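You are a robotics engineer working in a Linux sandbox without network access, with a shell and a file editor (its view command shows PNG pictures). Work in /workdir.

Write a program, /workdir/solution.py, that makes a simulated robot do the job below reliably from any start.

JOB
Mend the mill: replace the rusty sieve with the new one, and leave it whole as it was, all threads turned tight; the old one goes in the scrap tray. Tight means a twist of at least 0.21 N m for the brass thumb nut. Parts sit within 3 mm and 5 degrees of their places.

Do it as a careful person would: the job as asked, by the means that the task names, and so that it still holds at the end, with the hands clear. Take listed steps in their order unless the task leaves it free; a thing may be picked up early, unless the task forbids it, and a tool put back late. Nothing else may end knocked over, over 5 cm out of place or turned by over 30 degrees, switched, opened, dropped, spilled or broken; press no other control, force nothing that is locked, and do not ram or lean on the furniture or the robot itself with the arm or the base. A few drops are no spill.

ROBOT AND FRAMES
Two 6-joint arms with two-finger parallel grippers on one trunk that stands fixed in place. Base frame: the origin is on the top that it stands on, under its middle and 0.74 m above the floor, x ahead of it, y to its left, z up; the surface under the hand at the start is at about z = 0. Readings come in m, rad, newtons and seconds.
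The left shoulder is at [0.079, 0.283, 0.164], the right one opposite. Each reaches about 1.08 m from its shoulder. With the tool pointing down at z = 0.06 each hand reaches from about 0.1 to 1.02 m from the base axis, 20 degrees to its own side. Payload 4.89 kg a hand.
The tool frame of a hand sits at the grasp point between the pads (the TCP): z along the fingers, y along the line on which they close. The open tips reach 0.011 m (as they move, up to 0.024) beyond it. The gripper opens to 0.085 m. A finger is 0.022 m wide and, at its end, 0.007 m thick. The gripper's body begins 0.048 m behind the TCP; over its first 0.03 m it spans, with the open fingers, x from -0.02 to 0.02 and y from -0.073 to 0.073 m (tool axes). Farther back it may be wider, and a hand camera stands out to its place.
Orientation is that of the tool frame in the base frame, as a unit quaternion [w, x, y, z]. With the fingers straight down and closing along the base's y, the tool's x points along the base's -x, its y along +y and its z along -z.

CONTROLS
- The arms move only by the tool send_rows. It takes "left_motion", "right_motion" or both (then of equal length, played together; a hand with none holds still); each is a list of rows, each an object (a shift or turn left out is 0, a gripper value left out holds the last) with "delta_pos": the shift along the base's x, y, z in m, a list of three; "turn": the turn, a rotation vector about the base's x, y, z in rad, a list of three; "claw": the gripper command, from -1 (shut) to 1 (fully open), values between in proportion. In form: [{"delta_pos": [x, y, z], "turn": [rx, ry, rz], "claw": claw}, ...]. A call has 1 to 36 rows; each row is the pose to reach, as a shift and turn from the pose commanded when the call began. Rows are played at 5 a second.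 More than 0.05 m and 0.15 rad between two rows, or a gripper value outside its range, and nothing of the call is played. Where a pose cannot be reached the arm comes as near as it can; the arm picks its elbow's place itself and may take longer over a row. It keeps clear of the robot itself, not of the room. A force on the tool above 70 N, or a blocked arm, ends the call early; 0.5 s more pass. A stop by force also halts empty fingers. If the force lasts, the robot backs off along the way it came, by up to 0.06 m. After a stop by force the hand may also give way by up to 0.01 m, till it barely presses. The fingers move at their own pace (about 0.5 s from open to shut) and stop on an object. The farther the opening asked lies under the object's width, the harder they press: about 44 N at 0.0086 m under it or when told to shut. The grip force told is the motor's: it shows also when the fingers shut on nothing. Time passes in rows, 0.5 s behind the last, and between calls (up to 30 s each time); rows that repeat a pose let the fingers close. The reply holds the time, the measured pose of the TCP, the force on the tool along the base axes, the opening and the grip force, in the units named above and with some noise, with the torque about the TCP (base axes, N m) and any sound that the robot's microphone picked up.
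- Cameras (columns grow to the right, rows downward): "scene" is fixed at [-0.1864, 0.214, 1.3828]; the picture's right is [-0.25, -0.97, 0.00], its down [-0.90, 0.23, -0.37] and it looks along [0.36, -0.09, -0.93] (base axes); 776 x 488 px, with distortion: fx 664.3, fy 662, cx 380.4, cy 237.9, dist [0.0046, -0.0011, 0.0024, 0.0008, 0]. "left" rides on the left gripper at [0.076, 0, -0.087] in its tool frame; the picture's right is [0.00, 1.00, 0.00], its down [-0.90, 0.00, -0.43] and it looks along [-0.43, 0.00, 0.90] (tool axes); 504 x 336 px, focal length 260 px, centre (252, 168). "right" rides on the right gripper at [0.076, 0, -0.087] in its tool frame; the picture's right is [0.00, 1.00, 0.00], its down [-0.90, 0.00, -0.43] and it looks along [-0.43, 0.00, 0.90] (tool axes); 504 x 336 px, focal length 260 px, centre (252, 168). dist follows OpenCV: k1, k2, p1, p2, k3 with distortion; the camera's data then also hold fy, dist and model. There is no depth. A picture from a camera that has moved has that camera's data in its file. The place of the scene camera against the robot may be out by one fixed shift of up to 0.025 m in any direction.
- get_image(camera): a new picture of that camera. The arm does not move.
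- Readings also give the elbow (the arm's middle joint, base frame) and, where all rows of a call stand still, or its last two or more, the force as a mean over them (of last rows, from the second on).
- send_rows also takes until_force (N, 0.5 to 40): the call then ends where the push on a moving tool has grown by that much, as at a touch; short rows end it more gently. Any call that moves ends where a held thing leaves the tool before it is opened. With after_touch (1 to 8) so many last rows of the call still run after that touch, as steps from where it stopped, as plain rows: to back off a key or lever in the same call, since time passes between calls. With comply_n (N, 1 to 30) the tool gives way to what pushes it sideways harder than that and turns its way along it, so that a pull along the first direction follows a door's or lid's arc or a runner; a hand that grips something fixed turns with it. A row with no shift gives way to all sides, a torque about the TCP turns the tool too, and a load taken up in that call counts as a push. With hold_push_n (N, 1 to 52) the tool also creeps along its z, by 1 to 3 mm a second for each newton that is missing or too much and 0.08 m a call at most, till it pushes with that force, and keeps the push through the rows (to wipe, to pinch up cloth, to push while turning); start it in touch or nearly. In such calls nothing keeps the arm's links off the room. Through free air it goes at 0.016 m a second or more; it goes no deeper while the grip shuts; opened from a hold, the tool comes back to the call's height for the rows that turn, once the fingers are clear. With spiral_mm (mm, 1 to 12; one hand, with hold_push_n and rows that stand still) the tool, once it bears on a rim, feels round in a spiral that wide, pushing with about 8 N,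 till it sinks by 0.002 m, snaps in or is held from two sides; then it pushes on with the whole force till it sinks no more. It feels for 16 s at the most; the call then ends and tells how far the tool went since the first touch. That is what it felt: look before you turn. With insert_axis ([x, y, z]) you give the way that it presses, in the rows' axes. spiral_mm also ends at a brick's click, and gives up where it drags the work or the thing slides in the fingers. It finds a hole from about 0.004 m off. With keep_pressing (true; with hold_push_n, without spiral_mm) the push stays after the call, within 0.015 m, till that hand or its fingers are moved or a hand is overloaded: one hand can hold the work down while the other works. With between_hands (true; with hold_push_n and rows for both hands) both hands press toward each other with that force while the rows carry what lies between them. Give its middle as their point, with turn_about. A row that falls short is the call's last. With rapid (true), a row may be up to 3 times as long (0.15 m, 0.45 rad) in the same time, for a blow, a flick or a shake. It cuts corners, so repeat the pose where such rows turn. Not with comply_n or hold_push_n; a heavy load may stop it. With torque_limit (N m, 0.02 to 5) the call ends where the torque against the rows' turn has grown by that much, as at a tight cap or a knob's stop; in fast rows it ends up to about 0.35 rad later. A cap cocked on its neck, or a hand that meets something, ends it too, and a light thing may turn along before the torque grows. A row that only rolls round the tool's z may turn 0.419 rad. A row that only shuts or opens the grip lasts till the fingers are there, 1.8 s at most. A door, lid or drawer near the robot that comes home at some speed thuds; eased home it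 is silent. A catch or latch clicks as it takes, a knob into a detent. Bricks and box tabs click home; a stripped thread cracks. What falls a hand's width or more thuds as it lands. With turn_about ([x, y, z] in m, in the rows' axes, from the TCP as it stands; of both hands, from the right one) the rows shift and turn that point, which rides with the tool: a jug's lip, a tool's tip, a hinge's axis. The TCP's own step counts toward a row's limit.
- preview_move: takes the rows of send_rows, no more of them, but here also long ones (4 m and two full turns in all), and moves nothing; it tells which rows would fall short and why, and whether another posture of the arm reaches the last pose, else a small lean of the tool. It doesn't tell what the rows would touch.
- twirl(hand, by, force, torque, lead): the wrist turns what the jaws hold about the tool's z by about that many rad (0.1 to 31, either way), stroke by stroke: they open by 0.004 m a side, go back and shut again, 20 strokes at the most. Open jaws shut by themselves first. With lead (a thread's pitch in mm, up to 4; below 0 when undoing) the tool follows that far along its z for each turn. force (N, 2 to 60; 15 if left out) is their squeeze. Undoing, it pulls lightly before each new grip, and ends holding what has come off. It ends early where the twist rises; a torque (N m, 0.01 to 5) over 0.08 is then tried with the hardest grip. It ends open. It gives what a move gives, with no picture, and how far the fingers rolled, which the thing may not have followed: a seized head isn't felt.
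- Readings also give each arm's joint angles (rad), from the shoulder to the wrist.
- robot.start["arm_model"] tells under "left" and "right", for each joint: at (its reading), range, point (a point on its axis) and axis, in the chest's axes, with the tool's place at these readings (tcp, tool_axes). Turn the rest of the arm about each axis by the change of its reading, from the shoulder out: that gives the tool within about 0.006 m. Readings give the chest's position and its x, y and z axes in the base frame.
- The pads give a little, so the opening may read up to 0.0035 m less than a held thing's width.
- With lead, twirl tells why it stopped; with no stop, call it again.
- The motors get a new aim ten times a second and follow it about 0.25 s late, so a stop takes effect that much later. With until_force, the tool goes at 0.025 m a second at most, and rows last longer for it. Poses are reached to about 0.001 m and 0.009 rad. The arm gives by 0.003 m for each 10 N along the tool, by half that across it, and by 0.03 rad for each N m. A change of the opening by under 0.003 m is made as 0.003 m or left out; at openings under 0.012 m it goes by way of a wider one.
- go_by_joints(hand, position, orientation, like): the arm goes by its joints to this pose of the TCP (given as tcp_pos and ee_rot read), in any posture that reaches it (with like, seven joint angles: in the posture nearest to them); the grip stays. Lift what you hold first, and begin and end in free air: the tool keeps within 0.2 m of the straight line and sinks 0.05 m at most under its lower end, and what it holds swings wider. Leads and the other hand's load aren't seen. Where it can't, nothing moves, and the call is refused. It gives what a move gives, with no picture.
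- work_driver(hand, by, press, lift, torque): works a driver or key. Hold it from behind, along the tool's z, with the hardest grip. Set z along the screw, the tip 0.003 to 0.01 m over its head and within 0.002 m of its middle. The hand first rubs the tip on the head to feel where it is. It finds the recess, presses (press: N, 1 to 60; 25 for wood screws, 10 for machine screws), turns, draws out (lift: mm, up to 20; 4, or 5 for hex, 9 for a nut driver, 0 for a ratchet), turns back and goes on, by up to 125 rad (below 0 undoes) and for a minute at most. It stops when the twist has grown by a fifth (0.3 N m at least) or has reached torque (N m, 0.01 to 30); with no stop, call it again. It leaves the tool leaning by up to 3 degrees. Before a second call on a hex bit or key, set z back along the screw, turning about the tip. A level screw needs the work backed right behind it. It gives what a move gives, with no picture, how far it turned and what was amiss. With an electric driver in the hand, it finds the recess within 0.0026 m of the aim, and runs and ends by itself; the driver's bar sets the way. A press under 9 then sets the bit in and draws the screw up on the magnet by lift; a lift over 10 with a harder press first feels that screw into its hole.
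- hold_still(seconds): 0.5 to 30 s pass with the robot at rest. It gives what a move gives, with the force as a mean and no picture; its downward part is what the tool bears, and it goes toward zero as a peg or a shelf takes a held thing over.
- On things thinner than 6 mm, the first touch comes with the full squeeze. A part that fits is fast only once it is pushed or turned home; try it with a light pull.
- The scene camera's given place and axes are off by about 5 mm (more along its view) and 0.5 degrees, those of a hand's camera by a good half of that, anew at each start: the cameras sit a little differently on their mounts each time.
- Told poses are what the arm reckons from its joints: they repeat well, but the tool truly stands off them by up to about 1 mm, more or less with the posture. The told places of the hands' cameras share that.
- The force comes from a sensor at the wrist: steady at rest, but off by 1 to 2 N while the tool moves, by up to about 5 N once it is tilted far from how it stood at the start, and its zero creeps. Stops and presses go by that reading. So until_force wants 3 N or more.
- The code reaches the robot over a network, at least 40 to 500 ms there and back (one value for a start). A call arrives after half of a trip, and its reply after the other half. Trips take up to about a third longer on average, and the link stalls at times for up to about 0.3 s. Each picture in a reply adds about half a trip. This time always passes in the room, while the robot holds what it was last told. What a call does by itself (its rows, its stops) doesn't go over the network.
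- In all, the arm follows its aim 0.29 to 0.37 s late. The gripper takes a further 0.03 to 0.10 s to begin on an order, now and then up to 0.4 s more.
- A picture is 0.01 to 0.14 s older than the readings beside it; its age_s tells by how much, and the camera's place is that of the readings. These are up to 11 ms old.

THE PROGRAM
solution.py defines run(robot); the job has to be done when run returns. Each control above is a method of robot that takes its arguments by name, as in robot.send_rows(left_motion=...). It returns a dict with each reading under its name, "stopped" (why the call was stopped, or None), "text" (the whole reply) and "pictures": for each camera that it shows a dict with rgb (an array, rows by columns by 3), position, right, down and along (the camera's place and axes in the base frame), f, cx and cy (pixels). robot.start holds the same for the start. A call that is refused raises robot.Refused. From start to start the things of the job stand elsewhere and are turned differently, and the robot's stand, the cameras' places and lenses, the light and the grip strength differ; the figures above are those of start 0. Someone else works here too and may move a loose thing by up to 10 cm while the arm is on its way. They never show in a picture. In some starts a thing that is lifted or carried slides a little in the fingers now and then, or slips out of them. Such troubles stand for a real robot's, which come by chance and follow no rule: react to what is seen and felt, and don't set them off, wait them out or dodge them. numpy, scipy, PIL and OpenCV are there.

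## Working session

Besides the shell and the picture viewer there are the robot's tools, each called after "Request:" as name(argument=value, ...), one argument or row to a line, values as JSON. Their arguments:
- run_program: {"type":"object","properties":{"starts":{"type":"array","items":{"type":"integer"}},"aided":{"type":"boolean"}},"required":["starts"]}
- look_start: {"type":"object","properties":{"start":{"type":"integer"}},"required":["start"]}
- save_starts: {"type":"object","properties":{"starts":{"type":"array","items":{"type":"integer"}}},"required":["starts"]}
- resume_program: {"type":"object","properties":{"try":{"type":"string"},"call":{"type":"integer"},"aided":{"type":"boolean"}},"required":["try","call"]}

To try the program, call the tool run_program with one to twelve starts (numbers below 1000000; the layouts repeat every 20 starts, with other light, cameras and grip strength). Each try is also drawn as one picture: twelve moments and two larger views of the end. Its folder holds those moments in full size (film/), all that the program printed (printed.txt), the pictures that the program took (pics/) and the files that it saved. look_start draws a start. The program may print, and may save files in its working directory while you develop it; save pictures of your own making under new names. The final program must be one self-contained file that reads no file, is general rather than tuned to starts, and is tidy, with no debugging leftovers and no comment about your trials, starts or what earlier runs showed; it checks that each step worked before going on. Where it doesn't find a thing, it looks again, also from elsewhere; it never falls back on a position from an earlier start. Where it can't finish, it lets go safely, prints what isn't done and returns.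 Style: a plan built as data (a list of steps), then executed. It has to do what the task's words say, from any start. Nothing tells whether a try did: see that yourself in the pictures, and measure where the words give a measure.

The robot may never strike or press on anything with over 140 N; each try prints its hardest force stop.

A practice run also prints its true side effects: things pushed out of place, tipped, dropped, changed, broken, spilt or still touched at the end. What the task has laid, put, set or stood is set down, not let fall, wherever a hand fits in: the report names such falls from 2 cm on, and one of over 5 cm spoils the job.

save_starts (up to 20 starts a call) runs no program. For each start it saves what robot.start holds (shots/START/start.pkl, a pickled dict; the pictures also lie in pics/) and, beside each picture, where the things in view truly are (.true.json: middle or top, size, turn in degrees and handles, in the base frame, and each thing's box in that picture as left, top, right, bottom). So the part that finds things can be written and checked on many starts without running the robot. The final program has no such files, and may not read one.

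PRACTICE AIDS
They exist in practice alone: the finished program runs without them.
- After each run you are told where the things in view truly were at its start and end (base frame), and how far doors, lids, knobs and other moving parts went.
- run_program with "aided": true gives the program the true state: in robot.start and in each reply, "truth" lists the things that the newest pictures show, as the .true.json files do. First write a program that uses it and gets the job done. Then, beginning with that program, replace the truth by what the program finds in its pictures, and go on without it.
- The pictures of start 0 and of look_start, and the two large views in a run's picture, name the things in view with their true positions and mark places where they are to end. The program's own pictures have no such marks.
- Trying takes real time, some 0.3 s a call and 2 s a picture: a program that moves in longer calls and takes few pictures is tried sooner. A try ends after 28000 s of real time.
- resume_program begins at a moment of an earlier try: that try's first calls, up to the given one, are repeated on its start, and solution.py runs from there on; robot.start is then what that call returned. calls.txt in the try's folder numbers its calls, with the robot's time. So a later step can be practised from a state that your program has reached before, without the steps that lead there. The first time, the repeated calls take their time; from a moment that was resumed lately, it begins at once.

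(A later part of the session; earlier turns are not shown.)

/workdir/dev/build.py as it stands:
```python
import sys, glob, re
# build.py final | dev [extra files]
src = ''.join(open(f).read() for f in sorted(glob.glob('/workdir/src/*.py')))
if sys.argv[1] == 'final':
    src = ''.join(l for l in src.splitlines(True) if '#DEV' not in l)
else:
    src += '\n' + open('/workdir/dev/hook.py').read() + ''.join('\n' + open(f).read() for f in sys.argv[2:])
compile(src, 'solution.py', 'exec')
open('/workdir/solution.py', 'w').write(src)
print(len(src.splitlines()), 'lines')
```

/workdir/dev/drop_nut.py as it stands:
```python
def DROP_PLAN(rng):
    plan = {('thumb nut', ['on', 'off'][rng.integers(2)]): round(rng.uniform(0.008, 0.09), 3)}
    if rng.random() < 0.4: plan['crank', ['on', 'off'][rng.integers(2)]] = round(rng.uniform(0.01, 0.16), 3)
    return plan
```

```bash
cd /workdir && cat src/30_vision.py; cat dev/hook.py dev/sh.sh dev/ed.py dev/pics.py
```

```text
# ---------------------------------------------------------------- seeing


def ramp(value, low, high):
    return np.clip((value - low) / (high - low), 0, 1)


# How much a pixel has a colour, from the logarithms of red over green and of green over blue.
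COLOURS = {
    'brass': lambda rg, gb: ramp(gb - 0.6 * rg, 0.32, 0.46),
    'rust': lambda rg, gb: ramp(rg - 0.4 * gb, 0.16, 0.26) * ramp(rg - gb, 0.55, 0.40),
    'red': lambda rg, gb: ramp(rg - gb, 0.35, 0.60),
    'white': lambda rg, gb: ramp(np.hypot(rg, gb), 0.26, 0.14),
    'blue': lambda rg, gb: ramp(gb, -0.10, -0.25),
}


def finger_boxes(width):
    """The fingers and their links as boxes (low corner, high corner) in the tool frame."""
    inner = width / 2
    tip = np.interp(width, [0.02, 0.04, 0.06, 0.085], [0.0235, 0.022, 0.0185, 0.0105])
    elbow = np.interp(width, [0.02, 0.04, 0.085], [0.066, 0.069, 0.074])
    boxes = np.array([((-0.011, inner, tip - 0.038), (0.011, inner + 0.007, tip)),
                      ((-0.007, inner, tip - 0.038), (0.007, inner + 0.014, tip - 0.014)),
                      ((-0.014, inner, tip - 0.052), (0.014, inner + 0.029, tip - 0.036)),
                      ((-0.018, inner / 2, tip - 0.072), (0.018, (inner + 0.031 + elbow) / 2, tip - 0.052)),
                      ((-0.018, inner / 2, tip - 0.104), (0.018, elbow, tip - 0.072))])
    return np.vstack([boxes, np.sort(boxes * [1, -1, 1], axis=1)])


def corners_of(box):
    return np.array(list(product(*box.T)))


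def past_bowl(mill, eye, points):
    """Whether the bowl leaves the points in sight of an eye above its rim."""
    height = points[..., 2]
    share = (RIM_Z - height) / np.maximum(eye[2] - height, 1e-6)
    through_mouth = level_distance(points + (eye - points) * share[..., None], mill.p) < RIM_RADIUS
    inside = level_distance(points, mill.p) < np.interp(height, *BOWL_WALL, left=0)
    return (height > RIM_Z - 0.002) | (eye[2] < RIM_Z + 0.02) | (through_mouth == inside)


def told_camera(picture):
    return Pose(picture['position'], np.column_stack([picture[axis] for axis in ('right', 'down', 'along')]))


class View:
    """A picture of a hand camera, with its edges and its colours. mount corrects the camera's told place."""

    def __init__(self, picture, tool, width, mount, mill=None):
        self.told = told_camera(picture)
        self.camera = self.told @ Pose().nudged(mount)
        self.focal, self.centre = picture['f'], np.array([picture['cx'], picture['cy']]) - 0.5
        self.mill = mill
        tone = np.log(cv2.GaussianBlur(picture['rgb'].astype(np.float32), (0, 0), 0.7) + 20)
        red, green, blue = np.moveaxis(tone, -1, 0)
        self.colour = {name: rule(red - green, green - blue) for name, rule in COLOURS.items()}
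        bands = np.dstack([(red + green + blue) / 3, red - green, green - blue])
        dx, dy = (cv2.Scharr(bands, -1, *order, scale=1 / 32) for order in ((1, 0), (0, 1)))
        xx, xy, yy = self.tensor = (dx * dx).sum(2), (dx * dy).sum(2), (dy * dy).sum(2)
        self.grain = np.dstack([xx - yy, 2 * xy]) / (xx + yy + 0.025 ** 2)[..., None]
        self.clear = np.pad(np.ones(np.subtract(red.shape, 6), np.uint8), 3)
        for box in finger_boxes(width):
            self.mask(tool(corners_of(box)))

    def mask(self, points):
        """Leave out what the body with these points hides."""
        if self.camera.inverse(points)[:, 2].min() > 0.005:
            hull = cv2.convexHull(self.project(points).astype(np.int32))
            cv2.fillConvexPoly(self.clear, hull, 0)
            cv2.polylines(self.clear, [hull], True, 0, 5)

    def project(self, points):
        local = self.camera.inverse(points)
        return self.centre + self.focal * local[..., :2] / np.maximum(local[..., 2:], 0.005)

    def read(self, image, pixels):
        height, width = self.clear.shape
        columns, rows = np.moveaxis(np.rint(pixels).astype(int), -1, 0)
        return image[np.clip(rows, 0, height - 1), np.clip(columns, 0, width - 1)]

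    def sees(self, points):
        """Whether points are in the picture, neither masked nor hidden by the wall of the bowl."""
        seen = self.read(self.clear, self.project(points)) > 0
        return seen if self.mill is None else seen & past_bowl(self.mill, self.camera.p, points)

    def tint(self, colour, points):
        """How much of the colour the points show, and whether they are seen."""
        seen = self.sees(points)
        return self.read(self.colour[colour], self.project(points)) * seen, seen

    def normals(self, points, tangents):
        along = unit(self.project(points + 1e-4 * tangents) - self.project(points))
        return np.stack([-along[..., 1], along[..., 0]], -1)

    def outline(self, shape, pose):
        points, tangents = shape.outline(pose.inverse(self.camera.p))
        return pose(points), tangents @ pose.r.T

    def agreement(self, poses, points, tangents, blur):
        """How well edges run along the lines at each of the poses, and the share of these that is in sight."""
        points, tangents = poses(points), tangents @ poses.r.swapaxes(1, 2)
        nx, ny = np.moveaxis(self.normals(points, tangents), -1, 0)
        seen = self.sees(points)
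        grain = self.read(cv2.GaussianBlur(self.grain, (0, 0), blur), self.project(points))
        return ((grain[..., 0] * (nx * nx - ny * ny) + grain[..., 1] * 2 * nx * ny) * seen).mean(1), seen.mean(1)

    def evidence(self, shape, poses, blur):
        """For each of the poses: the agreement of the outline and its share in sight, and the same for the colour."""
        eyes = poses.inverse([self.camera.p])[:, 0] - shape.middle
        lines = shape.sketches[(eyes @ SIDES.T).argmax(1)].swapaxes(0, 1)
        tint, shown = self.tint(shape.colour, poses(shape.patch))
        return np.array([*self.agreement(poses, *lines, blur), tint.mean(1), shown.mean(1)])

    def blemish(self, shape, poses):
        """For each of the poses: how much of an edge shows where the shape is plain."""
        facing = unit(poses.inverse([self.camera.p])[:, 0])[:, 2] > 0.5
        return facing * sum(self.agreement(poses, *line, 0.3)[0] for line in shape.blanks)

    def nearest_edges(self, pixels, normals, reach):
        """Along each normal: the distance to the best edge within reach, and how sure that edge is."""
        steps = np.arange(-reach - 0.5, reach + 0.6, 0.5)
        probes = pixels[:, None] + steps[:, None] * normals[:, None]
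        xx, xy, yy = (map_coordinates(part, [probes[..., 1], probes[..., 0]], order=1) for part in self.tensor)
        nx, ny = normals[:, :1], normals[:, 1:]
        across = np.maximum(xx * nx * nx + 2 * xy * nx * ny + yy * ny * ny, 0)
        slope, aligned = np.sqrt(across), ramp(across / (xx + yy + 0.012 ** 2), 0.5, 0.9)
        before, here, after = slope[:, :-2], slope[:, 1:-1], slope[:, 2:]
        merit = np.sqrt(here) * aligned[:, 1:-1] * ((here > before) & (here >= after))
        merit = merit * np.exp(-0.5 * (steps[1:-1] / reach) ** 2)
        pick = np.arange(len(pixels)), merit.argmax(1)
        bend = np.maximum(2 * here[pick] - before[pick] - after[pick], 1e-6)
        distance = steps[1:-1][pick[1]] + 0.25 * np.clip((after[pick] - before[pick]) / bend, -1, 1)
        return distance, aligned[:, 1:-1][pick] * (merit[pick] > 0)


def snap(scene, doubt, reaches=(4, 3, 2, 2)):
    """Fit numbers, each with its doubt, so that outlines fall on edges. scene(numbers) yields (view, shape, pose)."""
    doubt = np.array(doubt, float)
    scaled = np.zeros(len(doubt))
    for reach in reaches:
        matches = []
        for view, shape, pose in scene(scaled * doubt):
            points, tangents = view.outline(shape, pose)
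            pixels, normals = view.project(points), view.normals(points, tangents)
            distance, sure = view.nearest_edges(pixels, normals, reach)
            matches.append((pose.inverse(points), pixels + distance[:, None] * normals, normals,
                            np.sqrt(sure) * view.sees(points)))

        def misfit(numbers):
            gaps = np.concatenate([weight * np.sum((view.project(pose(own)) - goal) * normals, 1)
                                   for (view, _, pose), (own, goal, normals, weight)
                                   in zip(scene(numbers * doubt), matches)])
            soft = reach / 3
            return np.r_[np.sign(gaps) * soft * np.sqrt(np.log1p((gaps / soft) ** 2)), 1.5 * numbers]

        scaled = least_squares(misfit, scaled, method='lm', max_nfev=12 * (len(doubt) + 1)).x
    return scaled * doubt


def merits(shape, views, poses, blur=0.3, least_tint=0.0):
    """How well the pictures bear out the shape at each of the poses, by its edges and by its colour."""
    batches = (poses[first:first + 2000] for first in range(0, len(poses.p), 2000))
    sums = np.hstack([sum(view.evidence(shape, batch, blur) for view in views) for batch in batches])
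    edges, tint = sums[::2] / np.maximum(sums[1::2], 0.5 * len(views))
    return edges + (0.25 * tint - 1.5 * np.maximum(least_tint - tint, 0)) / max(blur, 1)


@dataclass(order=True)
class Match:
    pose: Pose = field(compare=False)
    merit: float


def refine(shape, views, poses, doubt):
    """The best fit from poses that are nearly right. doubt holds that in the three shifts and three turns."""
    free = np.flatnonzero(doubt)
    fits = []
    for pose in poses:
        def moved(numbers):
            return pose.nudged(np.eye(6)[:, free] @ numbers, shape.middle * UP)

        fits.append(moved(snap(lambda numbers: [(view, shape, moved(numbers)) for view in views],
                               np.array(doubt)[free])))
    merit = merits(shape, views, Pose.stack(fits))
    return Match(fits[merit.argmax()], merit.max())


def search(shape, views, pose, half, yaws=(0,), height_doubt=0.0):
    """The best match of the shape when it is shifted within half of the pose and turned about the vertical."""
    distance = min(np.linalg.norm(view.camera.p - pose.p) for view in views)
    shifts = lattice(half, max(0.0015, 2.5 * distance / views[0].focal))
    poses = Pose(np.tile(pose.p + shifts, (len(yaws), 1)), np.repeat(turn(UP, yaws) @ pose.r, len(shifts), 0))
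    best = np.argsort(-merits(shape, views, poses, blur=1.0))[:3]
    return refine(shape, views, poses[best], [0.003, 0.003, height_doubt, 0, 0, 0.05 * shape.yaw_shows])


def plausibility(shape, views, poses, blur=0.3):
    """The merits of the poses, less for those that reach into the ground, the mill, the robot or the leaflet."""
    body, mill = poses(shape.body[::7]), views[0].mill
    radius, height = level_distance(body, mill.p), body[..., 2]
    on_board = (np.abs(body[..., :2] - mill.p[:2] - BOARD_MIDDLE) < BOARD_HALF).all(-1)
    in_bowl = (radius.mean(1, keepdims=True) < 0.075) & (np.abs(height.mean(1, keepdims=True) - 0.07) < 0.025)
    depths = np.array([BOARD_Z * on_board - height,
                       (radius - np.interp(height, *BOWL_WALL)) * in_bowl * (height > BOWL_Z) * (height < RIM_Z),
                       (BOWL_Z - height) * in_bowl * (radius < 0.015),
                       TRUNK_RADIUS - level_distance(body, 0),
                       body[..., 0] - mill.p[0] - WORK_DEPTH]).max(2)
    return merits(shape, views, poses, blur, least_tint=0.35) - 30 * np.maximum(depths - 0.0015, 0).sum(0)


def hunt(shape, views, centre, half, chance):
    """The best match of the shape in any attitude: random poses on its colour, the best of which are improved."""
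    cells = centre + lattice(half, 0.004)
    tint, seen = sum(np.array(view.tint(shape.colour, cells), float) for view in views)
    odds = (tint / np.maximum(seen, 2)) ** 6 + 1e-9
    count = 24000
    turns = Rotation.random(count, chance).as_matrix()
    turns[::4] = turn(UP, chance.uniform(0, 360, count // 4))
    anchors = np.einsum('nij,nj->ni', turns, chance.choice(shape.patch, count))
    poses = Pose(chance.choice(cells, count, p=odds / odds.sum()) - anchors, turns)
    for keep, blur, stride in ((240, 3.0, 0.006), (160, 3.0, 0.005), (80, 2.0, 0.004), (40, 2.0, 0.003),
                               (20, 1.0, 0.002), (10, 1.0, 0.001)):
        poses = poses[np.argsort(-plausibility(shape, views, poses, blur))[:keep]]
        brood = poses[np.repeat(np.arange(keep), 30)]
        change = chance.normal(size=(keep * 30, 6)) * stride * np.repeat([0.5, 2 / shape.size], 3)
        change[::30] = 0
        brood = brood.nudged(change, chance.choice(shape.body, keep * 30))
        poses = brood[np.arange(keep) * 30 + plausibility(shape, views, brood, blur).reshape(keep, 30).argmax(1)]

    def fitted(poses):
        return [refine(shape, views, [pose], [0.003] * 3 + [0.1] * 3).pose for pose in poses]

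    def best(fits):
        poses = Pose.stack(fits)
        blemish = np.mean([view.blemish(shape, poses) for view in views], 0)
        merit = plausibility(shape, views, poses) - np.maximum(blemish, 0)
        return Match(fits[merit.argmax()], merit.max())

    pose, waist = best(fitted(poses)).pose, shape.patch[:, 2].mean()
    return best([pose, *fitted(pose @ Pose((2 * waist + step) * UP, turn(X, 180)) for step in (-0.004, 0, 0.004))])
# ---- dev hook
import pickle as _pk, time as _time, builtins as _b
_log = open('log.txt', 'w')
_S = {'n': 0, 'truth': {}, 't': 0, 'job': None}
_TN = {'thumb nut': 'brass thumb nut', 'crank': 'mill crank', 'mill': 'vegetable mill bowl', 'scrap tray': 'scrap'}
def _say(*a): _b.print(*a, file=_log, flush=True)
def _true(shape):
    t = _S['truth'].get(_TN.get(shape.name, shape.name))
    if not t: return None, None
    c = np.array(t.get('centre', t.get('top')))
    if shape is MILL: c = np.r_[(c - turn(UP, t['yaw']) @ [-0.0237, 0.0237, 0])[:2], 0]
    return c, t
def note(tag, shape=None, match=None):
    s = f"* {tag}"
    if shape is not None:
        P = match.pose; s += f" {shape.name} p={np.round(P.p * 1000, 1)} yaw={P.yaw:.1f} tilt={P.tilt:.1f} merit={match.merit:.2f}"
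        c, t = _true(shape)
        if c is not None and not tag.startswith('choose'):
            mid = {NUT: [0, 0, 0.0085], CRANK: [0.017, 0, 0.06], OLD_SIEVE: [0, 0, 0.012], NEW_SIEVE: [0, 0, 0.012]}.get(shape, [0, 0, 0])
            s += f" ERR={np.round((P(mid) - c) * 1000, 1)} trueyaw={t.get('yaw')} truetilt={t.get('tilt')}"
    _say(s + f" cpu={_time.process_time():.0f}")
def spy_on(job): _S['job'] = job
class Spy:
    def __init__(s, robot):
        s.r = robot; s.start = robot.start; s.Refused = robot.Refused; s.last = robot.start; s.calls = 0
    def __getattr__(s, name):
        def call(**k):
            s.calls += 1
            try: r = getattr(s.r, name)(**k)
            except s.Refused as e: _say(f'#{s.calls} REFUSED', name, e); raise
            if name == 'get_image':
                _S['n'] += 1; cam = k['camera']; pic = dict(r['pictures'][cam])
                _S['truth'] = {x['name']: x for x in (r.get('truth') or [])}
                job = _S['job']; arm = getattr(job, cam, None)
                f = f"{_S['n']:03d}_{cam[0]}"
                cv2.imwrite(f + '.png', pic.pop('rgb')[:, :, ::-1])
                pic.update(truth=r.get('truth'), last={a: b for a, b in s.last.items() if a not in ('pictures', 'truth', 'arm_model')},
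                           mount=None if arm is None else arm.mount, places={sh.name: (P.p, P.r) for sh, P in job.places.items()})
                _pk.dump(pic, open(f + '.pkl', 'wb')); _say(f'#{s.calls} picture {f}')
            elif name == 'preview_move':
                if 'every row' not in r['text']: _say(f'#{s.calls} preview', r['text'][:150])
            else:
                s.last = r; h = k.get('hand') or ('left' if 'left_motion' in k else 'right')
                opt = {a: b for a, b in k.items() if not a.endswith('motion')}
                extra = [l for l in r['text'].split('\n') if not l.startswith(('left', 'right', 'chest', 'time', 'stopped'))]
                w, *v = r[h + '_ee_rot']; M = Rotation.from_quat([*v, w]).as_matrix() @ DOWNWARD
                _say(f"#{s.calls} [{r['time']:.0f}] {h[0]} {np.round(np.array(r[h + '_tcp_pos']) * 1000, 1)} yaw={bearing((M[0, 0] + M[1, 1], M[1, 0] - M[0, 1])):.0f}/{np.degrees(np.arccos(min(1, M[2, 2]))):.0f} w={r[h + '_width'] * 1000:.1f} F={r[h + '_contact_force']} Mz={r[h + '_moment'][2]} {opt or ''} {str(r['stopped'] or '')[:60]} {' '.join(extra)[:200]}")
            return r
        return call
# show RUN PATTERN LINES [occurrence] [width]
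show(){ awk -v p="$2" 'index($0,p){c++} c>='${4:-1}'{print; if(++n>='$3')exit}' /workdir/runs/$1/log.txt | grep -v " picture \| preview " | sed 's/stopped in row \([0-9]*\) ([a-z]* hand): /STOP\1 /; s/ cpu=[0-9]*//; s/until_force/uf/; s/  */ /g' | cut -c1-${5:-150}; }
stars(){ grep '^\*' /workdir/runs/$1/log.txt | awk -v p="$2" 'index($0,p){c++} c>=1{print; if(++n>='$3')exit}' | sed 's/ cpu=[0-9]*//; s/  */ /g' | cut -c1-${4:-150}; }
def sub(f, a, b):
    f = '/workdir/src/' + {'G': '10_geometry.py', 'P': '20_parts.py', 'V': '30_vision.py', 'A': '40_arm.py', 'R': '50_room.py', 'J': '60_job.py'}[f]
    s = open(f).read(); assert s.count(a) == 1, (f, s.count(a), a[:70]); open(f, 'w').write(s.replace(a, b))
def span(f, a, b, new):
    f = '/workdir/src/' + {'G': '10_geometry.py', 'P': '20_parts.py', 'V': '30_vision.py', 'A': '40_arm.py', 'R': '50_room.py', 'J': '60_job.py'}[f]
    s = open(f).read(); i = s.index(a); j = s.index(b, i + 1) if b else len(s); open(f, 'w').write(s[:i] + new + s[j:])
exec(open('/workdir/dev/off.py').read())
ims=[]
for a in sys.argv[1:]:
    if '_' in a: R='/workdir/runs/'+a; L=open(R+'/log.txt').read().split('\n'); continue
    l=[l for l in L if ' picture ' in l and int(l.split()[0][1:])<=int(a)][-1]; v=loadview(f'{R}/{l.split()[-1]}.pkl'); im=v.rgb.copy(); cv2.putText(im,R[-2:]+l.split()[0],(5,20),0,.7,(0,255,0),2); ims.append(im)
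sheet('/tmp/s.png',ims,3)
```

```bash
cd /workdir && python3 dev/build.py dev dev/drop.py dev/drop_nut.py
```

```text
1680 lines
```

Request:
run_program(
  starts=[52,53,54,57,58,59,60,61],
  aided=true,
)

```text
start 52: the program ran to its end; ended at 2438 s after 1141 calls; force stops 0; side effects: vm nut on the floor; picture: runs/023_start52/film.png
truly, at the start (base frame, m): vegetable mill bowl middle [0.311, 0.025, 0.085], turned -92.0 degrees; new sieve middle [0.249, 0.194, 0.024], turned -92.0 degrees; mill crank middle [0.286, -0.015, 0.114], turned -92.0 degrees; brass thumb nut middle [0.286, 0.002, 0.146], turned -92.0 degrees; rusty sieve middle [0.286, 0.002, 0.06], turned -92.0 degrees; scrap top [0.252, -0.221, 0.016], turned -92.0 degrees; leaflet middle [0.662, 0.007, 0.133], turned -89.0 degrees; cheese mill middle [0.885, -0.338, 0.245], turned 90.0 degrees; cheese dish middle [0.885, -0.25, 0.14], turned 90.0 degrees; mill board middle [0.346, 0.0, 0.006], turned -92.0 degrees
truly, at the end (base frame, m): vegetable mill bowl middle [0.311, 0.024, 0.085], turned -92.0 degrees; new sieve middle [0.287, 0.002, 0.06], turned -95.0 degrees; mill crank middle [0.444, -0.139, 0.072], turned -2.0 degrees; rusty sieve middle [0.254, -0.224, 0.028], turned -91.0 degrees; scrap top [0.252, -0.221, 0.016], turned -92.0 degrees; scrap tray middle [0.252, -0.221, 0.021], turned -92.0 degrees
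seat the new sieve: the new sieve slipped out of the fingers
put the thumb nut on the post: the thumb nut slipped out of the fingers
put the thumb nut on the post: the thumb nut was not found
put the thumb nut on the post: the thumb nut was not found
put the thumb nut on the post: the thumb nut was not found
put the thumb nut on the post: the thumb nut was not found
put the thumb nut on the post: the thumb nut was not found
put the thumb nut on the post: the thumb nut was not found
put the thumb nut on the post: the thumb nut was not found
Not done: put the thumb nut on the post; screw the thumb nut tight; inspect the mill; take the hands away

start 53: the program ran to its end; ended at 495 s after 245 calls; force stops 0; side effects: none; picture: runs/023_start53/film.png
truly, at the start (base frame, m): vegetable mill bowl middle [0.259, 0.049, 0.085], turned -90.0 degrees; new sieve middle [0.19, 0.215, 0.024], turned -90.0 degrees; mill crank middle [0.235, 0.008, 0.114], turned -90.0 degrees; brass thumb nut middle [0.235, 0.025, 0.146], turned -90.0 degrees; rusty sieve middle [0.235, 0.025, 0.06], turned -90.0 degrees; scrap top [0.21, -0.2, 0.016], turned -90.0 degrees; leaflet middle [0.594, 0.086, 0.133], turned -87.0 degrees; spinner lid middle [0.897, 0.06, 0.243], turned to -0.0 degrees (shut 0.0, open 95.0); salad spinner middle [0.887, 0.06, 0.174], turned 90.0 degrees; spinner basket middle [0.895, 0.06, 0.164], turned to -0.0 degrees (shut 0.0, open 360.0); cheese mill middle [0.835, -0.238, 0.245], turned 90.0 degrees; mill board middle [0.295, 0.025, 0.006], turned -90.0 degrees; cheese dish middle [0.835, -0.15, 0.14], turned 90.0 degrees; scrap tray middle [0.21, -0.2, 0.021], turned -90.0 degrees
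truly, at the end (base frame, m): vegetable mill bowl middle [0.259, 0.05, 0.085], turned -91.0 degrees; new sieve middle [0.235, 0.026, 0.06], turned -90.0 degrees; mill crank middle [0.489, -0.144, 0.026], turned -126.0 degrees; brass thumb nut middle [0.352, -0.091, 0.021], turned 57.0 degrees; rusty sieve middle [0.212, -0.2, 0.028], turned -89.0 degrees; scrap top [0.21, -0.2, 0.016], turned -90.0 degrees; nutcracker lever middle [0.807, -0.415, 0.286], turned to 0.0 degrees (shut 0.0, open 77.0)
truly, parts that move: spinner lid turns from 0 (shut) to 95 (open) degrees: -0 at the start, -0 to -0 on the way, -0 at the end; spinner basket turns from 0 (shut) to 360 (open) degrees: -0 at the start, -0 to -0 on the way, -0 at the end; nutcracker lever turns from 0 (shut) to 77 (open) degrees: 0 at the start, 0 to 0 on the way, 0 at the end
put the crank back: the crank slipped out of the fingers
put the crank back: there is no room to move the crank
put the crank back: there is no room to move the crank
put the crank back: there is no room to move the crank
put the crank back: there is no room to move the crank
put the crank back: there is no room to move the crank
put the crank back: there is no room to move the crank
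put the crank back: there is no room to move the crank
Not done: put the crank back; put the thumb nut on the post; screw the thumb nut tight; inspect the mill; take the hands away

start 54: the program ran to its end; ended at 832 s after 401 calls; force stops 0; side effects: none; picture: runs/023_start54/film.png
truly, at the start (base frame, m): vegetable mill bowl middle [0.265, 0.062, 0.085], turned -92.0 degrees; new sieve middle [0.202, 0.231, 0.024], turned -92.0 degrees; mill crank middle [0.24, 0.022, 0.114], turned -92.0 degrees; brass thumb nut middle [0.24, 0.039, 0.146], turned -92.0 degrees; rusty sieve middle [0.24, 0.039, 0.06], turned -92.0 degrees; scrap top [0.208, -0.185, 0.016], turned -92.0 degrees; leaflet middle [0.601, -0.006, 0.133], turned -90.0 degrees
truly, at the end (base frame, m): vegetable mill bowl middle [0.263, 0.062, 0.085], turned -93.0 degrees; new sieve middle [0.238, 0.039, 0.06], turned -92.0 degrees; mill crank middle [0.238, 0.023, 0.114], turned -90.0 degrees; brass thumb nut middle [0.238, 0.039, 0.146], turned 93.0 degrees; rusty sieve middle [0.21, -0.187, 0.028], turned -98.0 degrees; nutcracker lever middle [0.807, -0.465, 0.286], turned to 0.0 degrees (shut 0.0, open 77.0)
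truly, parts that move: nutcracker lever turns from 0 (shut) to 77 (open) degrees: 0 at the start, 0 to 0 on the way, 0 at the end
unscrew the thumb nut: the thumb nut slipped out of the fingers
The mill is mended.

start 57: the program ran to its end; ended at 2345 s after 985 calls; force stops 0; side effects: none; picture: runs/023_start57/film.png
truly, at the start (base frame, m): vegetable mill bowl middle [0.259, 0.054, 0.085], turned -90.0 degrees; new sieve middle [0.19, 0.22, 0.024], turned -90.0 degrees; mill crank middle [0.235, 0.013, 0.114], turned -90.0 degrees; brass thumb nut middle [0.235, 0.03, 0.146], turned -90.0 degrees; rusty sieve middle [0.235, 0.03, 0.06], turned -90.0 degrees; scrap top [0.21, -0.195, 0.016], turned -90.0 degrees; leaflet middle [0.582, 0.012, 0.133], turned -89.0 degrees; spinner lid middle [0.897, 0.01, 0.243], turned to -0.0 degrees (shut 0.0, open 95.0); salad spinner middle [0.887, 0.01, 0.174], turned 90.0 degrees; mill board middle [0.295, 0.03, 0.006], turned -90.0 degrees; spinner basket middle [0.895, 0.01, 0.164], turned to -0.0 degrees (shut 0.0, open 360.0)
truly, at the end (base frame, m): vegetable mill bowl middle [0.257, 0.054, 0.085], turned -89.0 degrees; new sieve middle [0.233, 0.031, 0.06], turned -85.0 degrees; mill crank middle [0.233, 0.014, 0.114], turned -90.0 degrees; brass thumb nut middle [0.233, 0.03, 0.146], turned 10.0 degrees; rusty sieve middle [0.211, -0.198, 0.028], turned -89.0 degrees; scrap top [0.21, -0.195, 0.016], turned -90.0 degrees; nutcracker lever middle [0.807, -0.465, 0.286], turned to 0.0 degrees (shut 0.0, open 77.0); cheese mill middle [0.835, -0.288, 0.245], turned 90.0 degrees
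truly, parts that move: spinner lid turns from 0 (shut) to 95 (open) degrees: -0 at the start, -0 to -0 on the way, -0 at the end; spinner basket turns from 0 (shut) to 360 (open) degrees: -0 at the start, -0 to -0 on the way, -0 at the end; nutcracker lever turns from 0 (shut) to 77 (open) degrees: 0 at the start, 0 to 0 on the way, 0 at the end
put the crank back: the crank is not where it was expected
put the crank back: the crank slipped out of the fingers
put the thumb nut on the post: the thumb nut slipped out of the fingers
put the thumb nut on the post: the crank is not where it was expected
put the thumb nut on the post: the crank is not where it was expected
put the thumb nut on the post: the right hand was held up on its way
The mill is mended.

start 58: the program ran to its end; ended at 1156 s after 590 calls; force stops 0; side effects: none; picture: runs/023_start58/film.png
truly, at the start (base frame, m): vegetable mill bowl middle [0.309, 0.036, 0.085], turned -88.0 degrees; new sieve middle [0.235, 0.2, 0.024], turned -88.0 degrees; mill crank middle [0.286, -0.005, 0.114], turned -88.0 degrees; brass thumb nut middle [0.286, 0.012, 0.146], turned -88.0 degrees; rusty sieve middle [0.286, 0.012, 0.06], turned -88.0 degrees; scrap top [0.268, -0.214, 0.016], turned -88.0 degrees; leaflet middle [0.645, -0.037, 0.133], turned -90.0 degrees; cheese mill presser middle [0.875, -0.35, 0.352], slid to -0.0 (shut 0.0, open 0.038); cheese mill lid middle [0.896, -0.35, 0.383], turned to -0.0 degrees (shut 0.0, open 100.0); mill board middle [0.346, 0.014, 0.006], turned -88.0 degrees; cheese mill middle [0.885, -0.338, 0.245], turned 90.0 degrees; scrap tray middle [0.268, -0.214, 0.021], turned -88.0 degrees; cheese dish middle [0.885, -0.25, 0.14],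 turned 90.0 degrees
truly, at the end (base frame, m): vegetable mill bowl middle [0.308, 0.036, 0.085], turned -88.0 degrees; new sieve middle [0.285, 0.012, 0.06], turned -88.0 degrees; mill crank middle [0.285, -0.005, 0.114], turned -89.0 degrees; brass thumb nut middle [0.285, 0.012, 0.146], turned 162.0 degrees; rusty sieve middle [0.272, -0.216, 0.028], turned -82.0 degrees; scrap top [0.268, -0.214, 0.016], turned -88.0 degrees; scrap tray middle [0.268, -0.214, 0.021], turned -88.0 degrees
truly, parts that move: cheese mill presser slides from 0 (shut) to 38 (open) mm: -0 at the start, -0 to -0 on the way, -0 at the end; cheese mill lid turns from 0 (shut) to 100 (open) degrees: -0 at the start, -0 to -0 on the way, -0 at the end
unscrew the thumb nut: the thumb nut slipped out of the fingers
lay the thumb nut aside: the right hand was held up on its way
lay the thumb nut aside: the right hand was held up on its way
lay the thumb nut aside: the right hand was held up on its way
lay the thumb nut aside: the right hand was held up on its way
lay the thumb nut aside: the right hand was held up on its way
lay the thumb nut aside: there is no way for the crank
The mill is mended.

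start 59: the program ran to its end; ended at 1111 s after 471 calls; force stops 0; side effects: none; picture: runs/023_start59/film.png
truly, at the start (base frame, m): vegetable mill bowl middle [0.26, 0.049, 0.085], turned -91.0 degrees; new sieve middle [0.193, 0.216, 0.024], turned -91.0 degrees; mill crank middle [0.236, 0.008, 0.114], turned -91.0 degrees; brass thumb nut middle [0.236, 0.025, 0.146], turned -91.0 degrees; rusty sieve middle [0.236, 0.025, 0.06], turned -91.0 degrees; leaflet middle [0.593, -0.018, 0.133], turned -92.0 degrees; cheese mill middle [0.835, -0.288, 0.245], turned 90.0 degrees; cheese dish middle [0.835, -0.2, 0.14], turned 90.0 degrees; spinner lid middle [0.897, 0.01, 0.243], turned to -0.0 degrees (shut 0.0, open 95.0); salad spinner middle [0.887, 0.01, 0.174], turned 90.0 degrees; spinner basket middle [0.895, 0.01, 0.164], turned to -0.0 degrees (shut 0.0, open 360.0); mill board middle [0.296, 0.025, 0.006], turned -91.0 degrees
truly, at the end (base frame, m): vegetable mill bowl middle [0.261, 0.048, 0.085], turned -89.0 degrees; new sieve middle [0.237, 0.023, 0.06], turned -76.0 degrees; mill crank middle [0.237, 0.007, 0.114], turned -90.0 degrees; brass thumb nut middle [0.237, 0.023, 0.146], turned 146.0 degrees; rusty sieve middle [0.21, -0.2, 0.028], turned -97.0 degrees; nutcracker lever middle [0.807, -0.465, 0.286], turned to 0.0 degrees (shut 0.0, open 77.0); cheese mill middle [0.835, -0.288, 0.245], turned 90.0 degrees
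truly, parts that move: spinner lid turns from 0 (shut) to 95 (open) degrees: -0 at the start, -0 to -0 on the way, -0 at the end; spinner basket turns from 0 (shut) to 360 (open) degrees: -0 at the start, -0 to -0 on the way, -0 at the end; nutcracker lever turns from 0 (shut) to 77 (open) degrees: 0 at the start, 0 to 0 on the way, 0 at the end
unscrew the thumb nut: the thumb nut slipped out of the fingers
seat the new sieve: the new sieve slipped out of the fingers
put the crank back: the crank is not where it was expected
The mill is mended.

start 60: the program ran to its end; ended at 1835 s after 829 calls; force stops 0; side effects: none; picture: runs/023_start60/film.png
truly, at the start (base frame, m): vegetable mill bowl middle [0.265, 0.042, 0.085], turned -87.0 degrees; new sieve middle [0.188, 0.205, 0.024], turned -87.0 degrees; mill crank middle [0.243, 0.0, 0.114], turned -87.0 degrees; brass thumb nut middle [0.242, 0.017, 0.146], turned -87.0 degrees; rusty sieve middle [0.242, 0.017, 0.06], turned -87.0 degrees; scrap top [0.227, -0.208, 0.016], turned -87.0 degrees; leaflet middle [0.609, 0.018, 0.133], turned -89.0 degrees
truly, at the end (base frame, m): vegetable mill bowl middle [0.262, 0.041, 0.085], turned -87.0 degrees; new sieve middle [0.24, 0.017, 0.06], turned -82.0 degrees; mill crank middle [0.473, -0.137, 0.028], turned -25.0 degrees; brass thumb nut middle [0.376, -0.245, 0.021], turned 179.0 degrees; rusty sieve middle [0.228, -0.209, 0.028], turned -83.0 degrees; scrap top [0.224, -0.209, 0.016], turned -88.0 degrees; leaflet middle [0.612, 0.019, 0.133], turned -89.0 degrees; scrap tray middle [0.224, -0.209, 0.021], turned -88.0 degrees; mill board middle [0.3, 0.02, 0.006], turned -88.0 degrees; nutcracker lever middle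 [0.807, -0.465, 0.286], turned to 0.0 degrees (shut 0.0, open 77.0); cheese dish middle [0.835, -0.2, 0.14], turned 90.0 degrees; cheese mill middle [0.835, -0.288, 0.245], turned 90.0 degrees
truly, parts that move: nutcracker lever turns from 0 (shut) to 77 (open) degrees: 0 at the start, 0 to 0 on the way, 0 at the end; spinner lid turns from 0 (shut) to 95 (open) degrees: -0 at the start, -0 to -0 on the way, -0 at the end; spinner basket turns from 0 (shut) to 360 (open) degrees: -0 at the start, -0 to -0 on the way, -0 at the end; spinner crank turns from 0 (shut) to 360 (open) degrees: -0 at the start, -0 to -0 on the way, -0 at the end
unscrew the thumb nut: the thumb nut slipped out of the fingers
lay the thumb nut aside: the thumb nut was not found
lay the thumb nut aside: the thumb nut was not found
put the crank back: the crank slipped out of the fingers
put the crank back: the crank is stuck
put the crank back: the crank is stuck
put the crank back: the crank is stuck
put the crank back: the crank is stuck
put the crank back: the crank is stuck
put the crank back: the left hand was held up on its way
put the crank back: the left hand was held up on its way
Not done: put the crank back; put the thumb nut on the post; screw the thumb nut tight; inspect the mill; take the hands away

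start 61: the program ran to its end; ended at 2540 s after 1228 calls; force stops 0; side effects: none; picture: runs/023_start61/film.png
truly, at the start (base frame, m): vegetable mill bowl middle [0.259, 0.058, 0.085], turned -90.0 degrees; new sieve middle [0.19, 0.224, 0.024], turned -90.0 degrees; mill crank middle [0.235, 0.017, 0.114], turned -90.0 degrees; brass thumb nut middle [0.235, 0.034, 0.146], turned -90.0 degrees; rusty sieve middle [0.235, 0.034, 0.06], turned -90.0 degrees; leaflet middle [0.601, 0.077, 0.133], turned -92.0 degrees; mill board middle [0.295, 0.034, 0.006], turned -90.0 degrees; cheese mill crank middle [0.842, -0.295, 0.28], turned to -0.0 degrees (shut 0.0, open 360.0); scrap tray middle [0.21, -0.191, 0.021], turned -90.0 degrees; cheese dish middle [0.835, -0.2, 0.14], turned 90.0 degrees; cheese mill middle [0.835, -0.288, 0.245], turned 90.0 degrees
truly, at the end (base frame, m): vegetable mill bowl middle [0.258, 0.056, 0.085], turned -89.0 degrees; new sieve middle [0.19, 0.224, 0.024], turned -90.0 degrees; mill crank middle [0.343, -0.134, 0.072], turned -150.0 degrees; rusty sieve middle [0.234, 0.032, 0.06], turned -89.0 degrees; cheese mill middle [0.835, -0.288, 0.245], turned 90.0 degrees
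truly, parts that move: cheese mill crank turns from 0 (shut) to 360 (open) degrees: -0 at the start, -0 to -0 on the way, -0 at the end
unscrew the thumb nut: the thumb nut slipped out of the fingers
lay the thumb nut aside: the thumb nut was not found
lay the thumb nut aside: the thumb nut was not found
lay the thumb nut aside: the thumb nut was not found
lay the thumb nut aside: the thumb nut was not found
lay the thumb nut aside: the thumb nut was not found
lay the thumb nut aside: the thumb nut was not found
lay the thumb nut aside: the thumb nut was not found
lay the thumb nut aside: the thumb nut was not found
Not done: lay the thumb nut aside; lay the crank aside; put the rusty sieve in the scrap tray; seat the new sieve; put the crank back; put the thumb nut on the post; screw the thumb nut tight; inspect the mill; take the hands away
```

```bash
cd /workdir && for s in 52 53 54 57 58 59 60 61; do echo "== $s"; grep -a "DROP\|!!!!!" runs/023_start$s/log.txt | sed 's/ cpu=.*//' | uniq -c | cut -c1-170; done; cat dev/off.py; cat dev/u10.py
```

```text
== 52
      1 * DROP plan {('thumb nut', 'on'): 0.085}
      1 * !!!!! seat the new sieve: the new sieve slipped out of the fingers
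      1 * DROP ('thumb nut', 'on') at r=0.085
      1 * !!!!! put the thumb nut on the post: the thumb nut slipped out of the fingers
      7 * !!!!! put the thumb nut on the post: the thumb nut was not found
== 53
      1 * DROP plan {('thumb nut', 'on'): 0.015, ('crank', 'on'): 0.154}
      1 * DROP ('crank', 'on') at r=0.154
      1 * !!!!! put the crank back: the crank slipped out of the fingers
      7 * !!!!! put the crank back: there is no room to move the crank
== 54
      1 * DROP plan {('thumb nut', 'off'): 0.079}
      1 * DROP ('thumb nut', 'off') at r=0.079
      1 * !!!!! unscrew the thumb nut: the thumb nut slipped out of the fingers
== 57
      1 * DROP plan {('thumb nut', 'on'): 0.023, ('crank', 'on'): 0.159}
      1 * !!!!! put the crank back: the crank is not where it was expected
      1 * DROP ('crank', 'on') at r=0.159
      1 * !!!!! put the crank back: the crank slipped out of the fingers
      1 * DROP ('thumb nut', 'on') at r=0.023
      1 * !!!!! put the thumb nut on the post: the thumb nut slipped out of the fingers
      2 * !!!!! put the thumb nut on the post: the crank is not where it was expected
      1 * !!!!! put the thumb nut on the post: the right hand was held up on its way
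== 58
      1 * DROP plan {('thumb nut', 'off'): 0.08}
      1 * DROP ('thumb nut', 'off') at r=0.080
      1 * !!!!! unscrew the thumb nut: the thumb nut slipped out of the fingers
      5 * !!!!! lay the thumb nut aside: the right hand was held up on its way
      1 * !!!!! lay the thumb nut aside: there is no way for the crank
== 59
      1 * DROP plan {('thumb nut', 'off'): 0.041}
      1 * DROP ('thumb nut', 'off') at r=0.041
      1 * !!!!! unscrew the thumb nut: the thumb nut slipped out of the fingers
      1 * !!!!! seat the new sieve: the new sieve slipped out of the fingers
      1 * !!!!! put the crank back: the crank is not where it was expected
== 60
      1 * DROP plan {('thumb nut', 'off'): 0.063, ('crank', 'on'): 0.106}
      1 * DROP ('thumb nut', 'off') at r=0.063
      1 * !!!!! unscrew the thumb nut: the thumb nut slipped out of the fingers
      2 * !!!!! lay the thumb nut aside: the thumb nut was not found
      1 * DROP ('crank', 'on') at r=0.106
      1 * !!!!! put the crank back: the crank slipped out of the fingers
      5 * !!!!! put the crank back: the crank is stuck
      2 * !!!!! put the crank back: the left hand was held up on its way
== 61
      1 * DROP plan {('thumb nut', 'off'): 0.016}
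      1 * DROP ('thumb nut', 'off') at r=0.016
      1 * !!!!! unscrew the thumb nut: the thumb nut slipped out of the fingers
      8 * !!!!! lay the thumb nut aside: the thumb nut was not found
"""offline helpers: load saved pictures as Views"""
import glob, pickle, sys, os, time
_src=''.join(l for f in sorted(glob.glob('/workdir/src/*.py')) for l in open(f) if '#DEV' not in l)
exec(compile(_src,'src','exec'))
def q2r(q): return Rotation.from_quat([q[1],q[2],q[3],q[0]]).as_matrix()
def loadview(f,mount=None):
    p=pickle.load(open(f,'rb')); h='left' if f.endswith('_l.pkl') else 'right'; L=p['last']
    if 'rgb' not in p: p['rgb']=cv2.imread(f[:-3]+'png')[:,:,::-1].copy()
    tool=Pose(L[h+'_tcp_pos'],q2r(L[h+'_ee_rot']))
    if mount is None: mount=p.get('mount',np.zeros(6))
    v=View(p,tool,L[h+'_width'],mount); v.rgb=p['rgb']; v.tool=tool; v.hand=h; v.file=f; v.width=L[h+'_width']
    v.T={t['name']:t for t in (p['truth'] or [])}
    v.places={k:Pose(*x) for k,x in p.get('places',{}).items()}; v.mill=v.places.get('mill')
    return v
def truepose(t):
    c=np.array(t.get('centre',t.get('top'))); n=t['name']
    if 'bowl' in n: return upright(np.r_[(c-turn(UP,t['yaw'])@[-0.0237,0.0237,0])[:2],0],t['yaw']+135)
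    if 'crank' in n: return upright(c-polar(0.017,t['yaw'],0.06),t['yaw'])
    if 'nut' in n: return upright(c-[0,0,0.0085])
    if 'sieve' in n: return upright(c-[0,0,0.012])
    if 'scrap' in n: return upright(c,t['yaw']+90)
def draw(v,items,scale=2,crop=None):
    im=cv2.resize(v.rgb,None,fx=scale,fy=scale,interpolation=cv2.INTER_CUBIC)
    m=cv2.resize(v.clear,None,fx=scale,fy=scale,interpolation=0)==0; im[m]=im[m]*0.7+np.array([0,0,70])
    for s,P in items:
        for u in (v.project(v.outline(s,P)[0])+0.5)*scale-0.5:
            if abs(u).max()<5000: cv2.circle(im,(int(round(u[0])),int(round(u[1]))),1 if scale>2 else 0,(0,255,0),-1)
    if crop is not None:
        u=v.project(crop[0])*scale; h=int(crop[1]*scale); H,W=im.shape[:2]; im=np.pad(im,((2*h,2*h),(2*h,2*h),(0,0))); x,y=np.clip(u,-h,[W+h,H+h]).astype(int)+2*h; im=im[y-h:y+h,x-h:x+h]
    return np.ascontiguousarray(im)
def sheet(f,ims,cols):
    h=max(i.shape[0] for i in ims); w=max(i.shape[1] for i in ims); M=np.zeros((h*((len(ims)+cols-1)//cols),w*cols,3),np.uint8)
    for k,i in enumerate(ims): M[k//cols*h:k//cols*h+i.shape[0],k%cols*w:k%cols*w+i.shape[1]]=i
    cv2.imwrite(f,M[:,:,::-1])
RUNS=sorted(glob.glob('/workdir/runs/01[23]_start*'),key=lambda s:int(s.split('start')[1]))
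np.set_printoptions(precision=2,suppress=True,linewidth=200)
MOUNT=pickle.load(open('/workdir/dev/mounts.pkl','rb'))
def cview(f):
    m=MOUNT[os.path.basename(os.path.dirname(f)),f[-5]]; v=loadview(f,m[0]); v.mill=Pose(m[1]); v.off=np.r_[m[2],0]
    if 'vegetable mill bowl' in v.T: v.mill=truepose(v.T['vegetable mill bowl'])+v.off
    return v
NAMES={'brass thumb nut':NUT,'mill crank':CRANK,'rusty sieve':OLD_SIEVE,'new sieve':NEW_SIEVE}
class FakeRobot:
    class Refused(Exception): pass
    start=pickle.load(open('/workdir/shots/1/start.pkl','rb'))
    def preview_move(s,**k): return {'text':'every row is in reach'}
def fakejob():
    j=Job(FakeRobot()); j.use=lambda arm: None
    m=np.array([0.235,0.034,0]); j.room.origin=m; j.crank_yaw=-90
    j.places.update({MILL:upright(m,45),CRANK:upright(m+0.054*UP,-90),NUT:Pose(m+0.138*UP),OLD_SIEVE:Pose(m+0.048*UP),NEW_SIEVE:Pose(m+[-0.045,0.19,0.012]),TRAY:Pose(m+[-0.025,-0.225,0.016])})
    return j
exec(open('/workdir/dev/u4.py').read().split("if __name__")[0])
import re
SH={'mill':MILL,'crank':CRANK,'thumb nut':NUT,'rusty sieve':OLD_SIEVE,'new sieve':NEW_SIEVE,'scrap tray':TRAY}
def state(run,pat,k=0):
    L=open(f'/workdir/runs/{run}/log.txt').read().split('\n'); i=[n for n,l in enumerate(L) if pat in l][k]
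    f=next(l for l in L[i:] if ' picture ' in l).split()[-1]; v=loadview(f'/workdir/runs/{run}/{f}.pkl')
    j=fakejob(); j.places.update({SH[k]:P for k,P in v.places.items()}); j.room.origin=j.room.mill.p; return j
def plan(j,tag,shape):
    t=time.time()
    try: arm,g,rest=j.choose_aside(shape,H(j,shape))
    except Trouble: print(tag,'FAIL',f'{time.time()-t:.0f}s'); return
    P=j.places[shape]; a=P@g.entry; rv=P.r@rotation_vector(g.hoist.r); h=np.linalg.norm(rv)
    e=(g.hoist@g.tool).inverse; depth=np.round(np.linalg.norm(g.entry((0,0,0.0235))[:2]),4)
    print(tag,arm.side,f'tilt {P.tilt:.0f} hoist {np.degrees(h):.0f} off {np.degrees(np.arcsin(min(1,abs(rv[2])/max(h,1e-9)/np.sin(np.radians(P.tilt))))):.0f} cost {g.cost:.2f} entry {arm.yaw_of(a):.0f}/{180-a.tilt:.0f} rest {rest.tilt:.0f} room {j.room.grip_room(arm,shape,g,P,a)*1000:.1f} {time.time()-t:.0f}s',flush=True)
if __name__=='__main__':
    for run,shape,k in (('44',NEW_SIEVE,0),('46',NEW_SIEVE,1),('47',NEW_SIEVE,0),('49',OLD_SIEVE,0),('51',NEW_SIEVE,0),('48',NEW_SIEVE,0),('45',NEW_SIEVE,0),('46',OLD_SIEVE,0)):
        plan(state('022_start'+run,'thick 0.004',k),run,shape)
```

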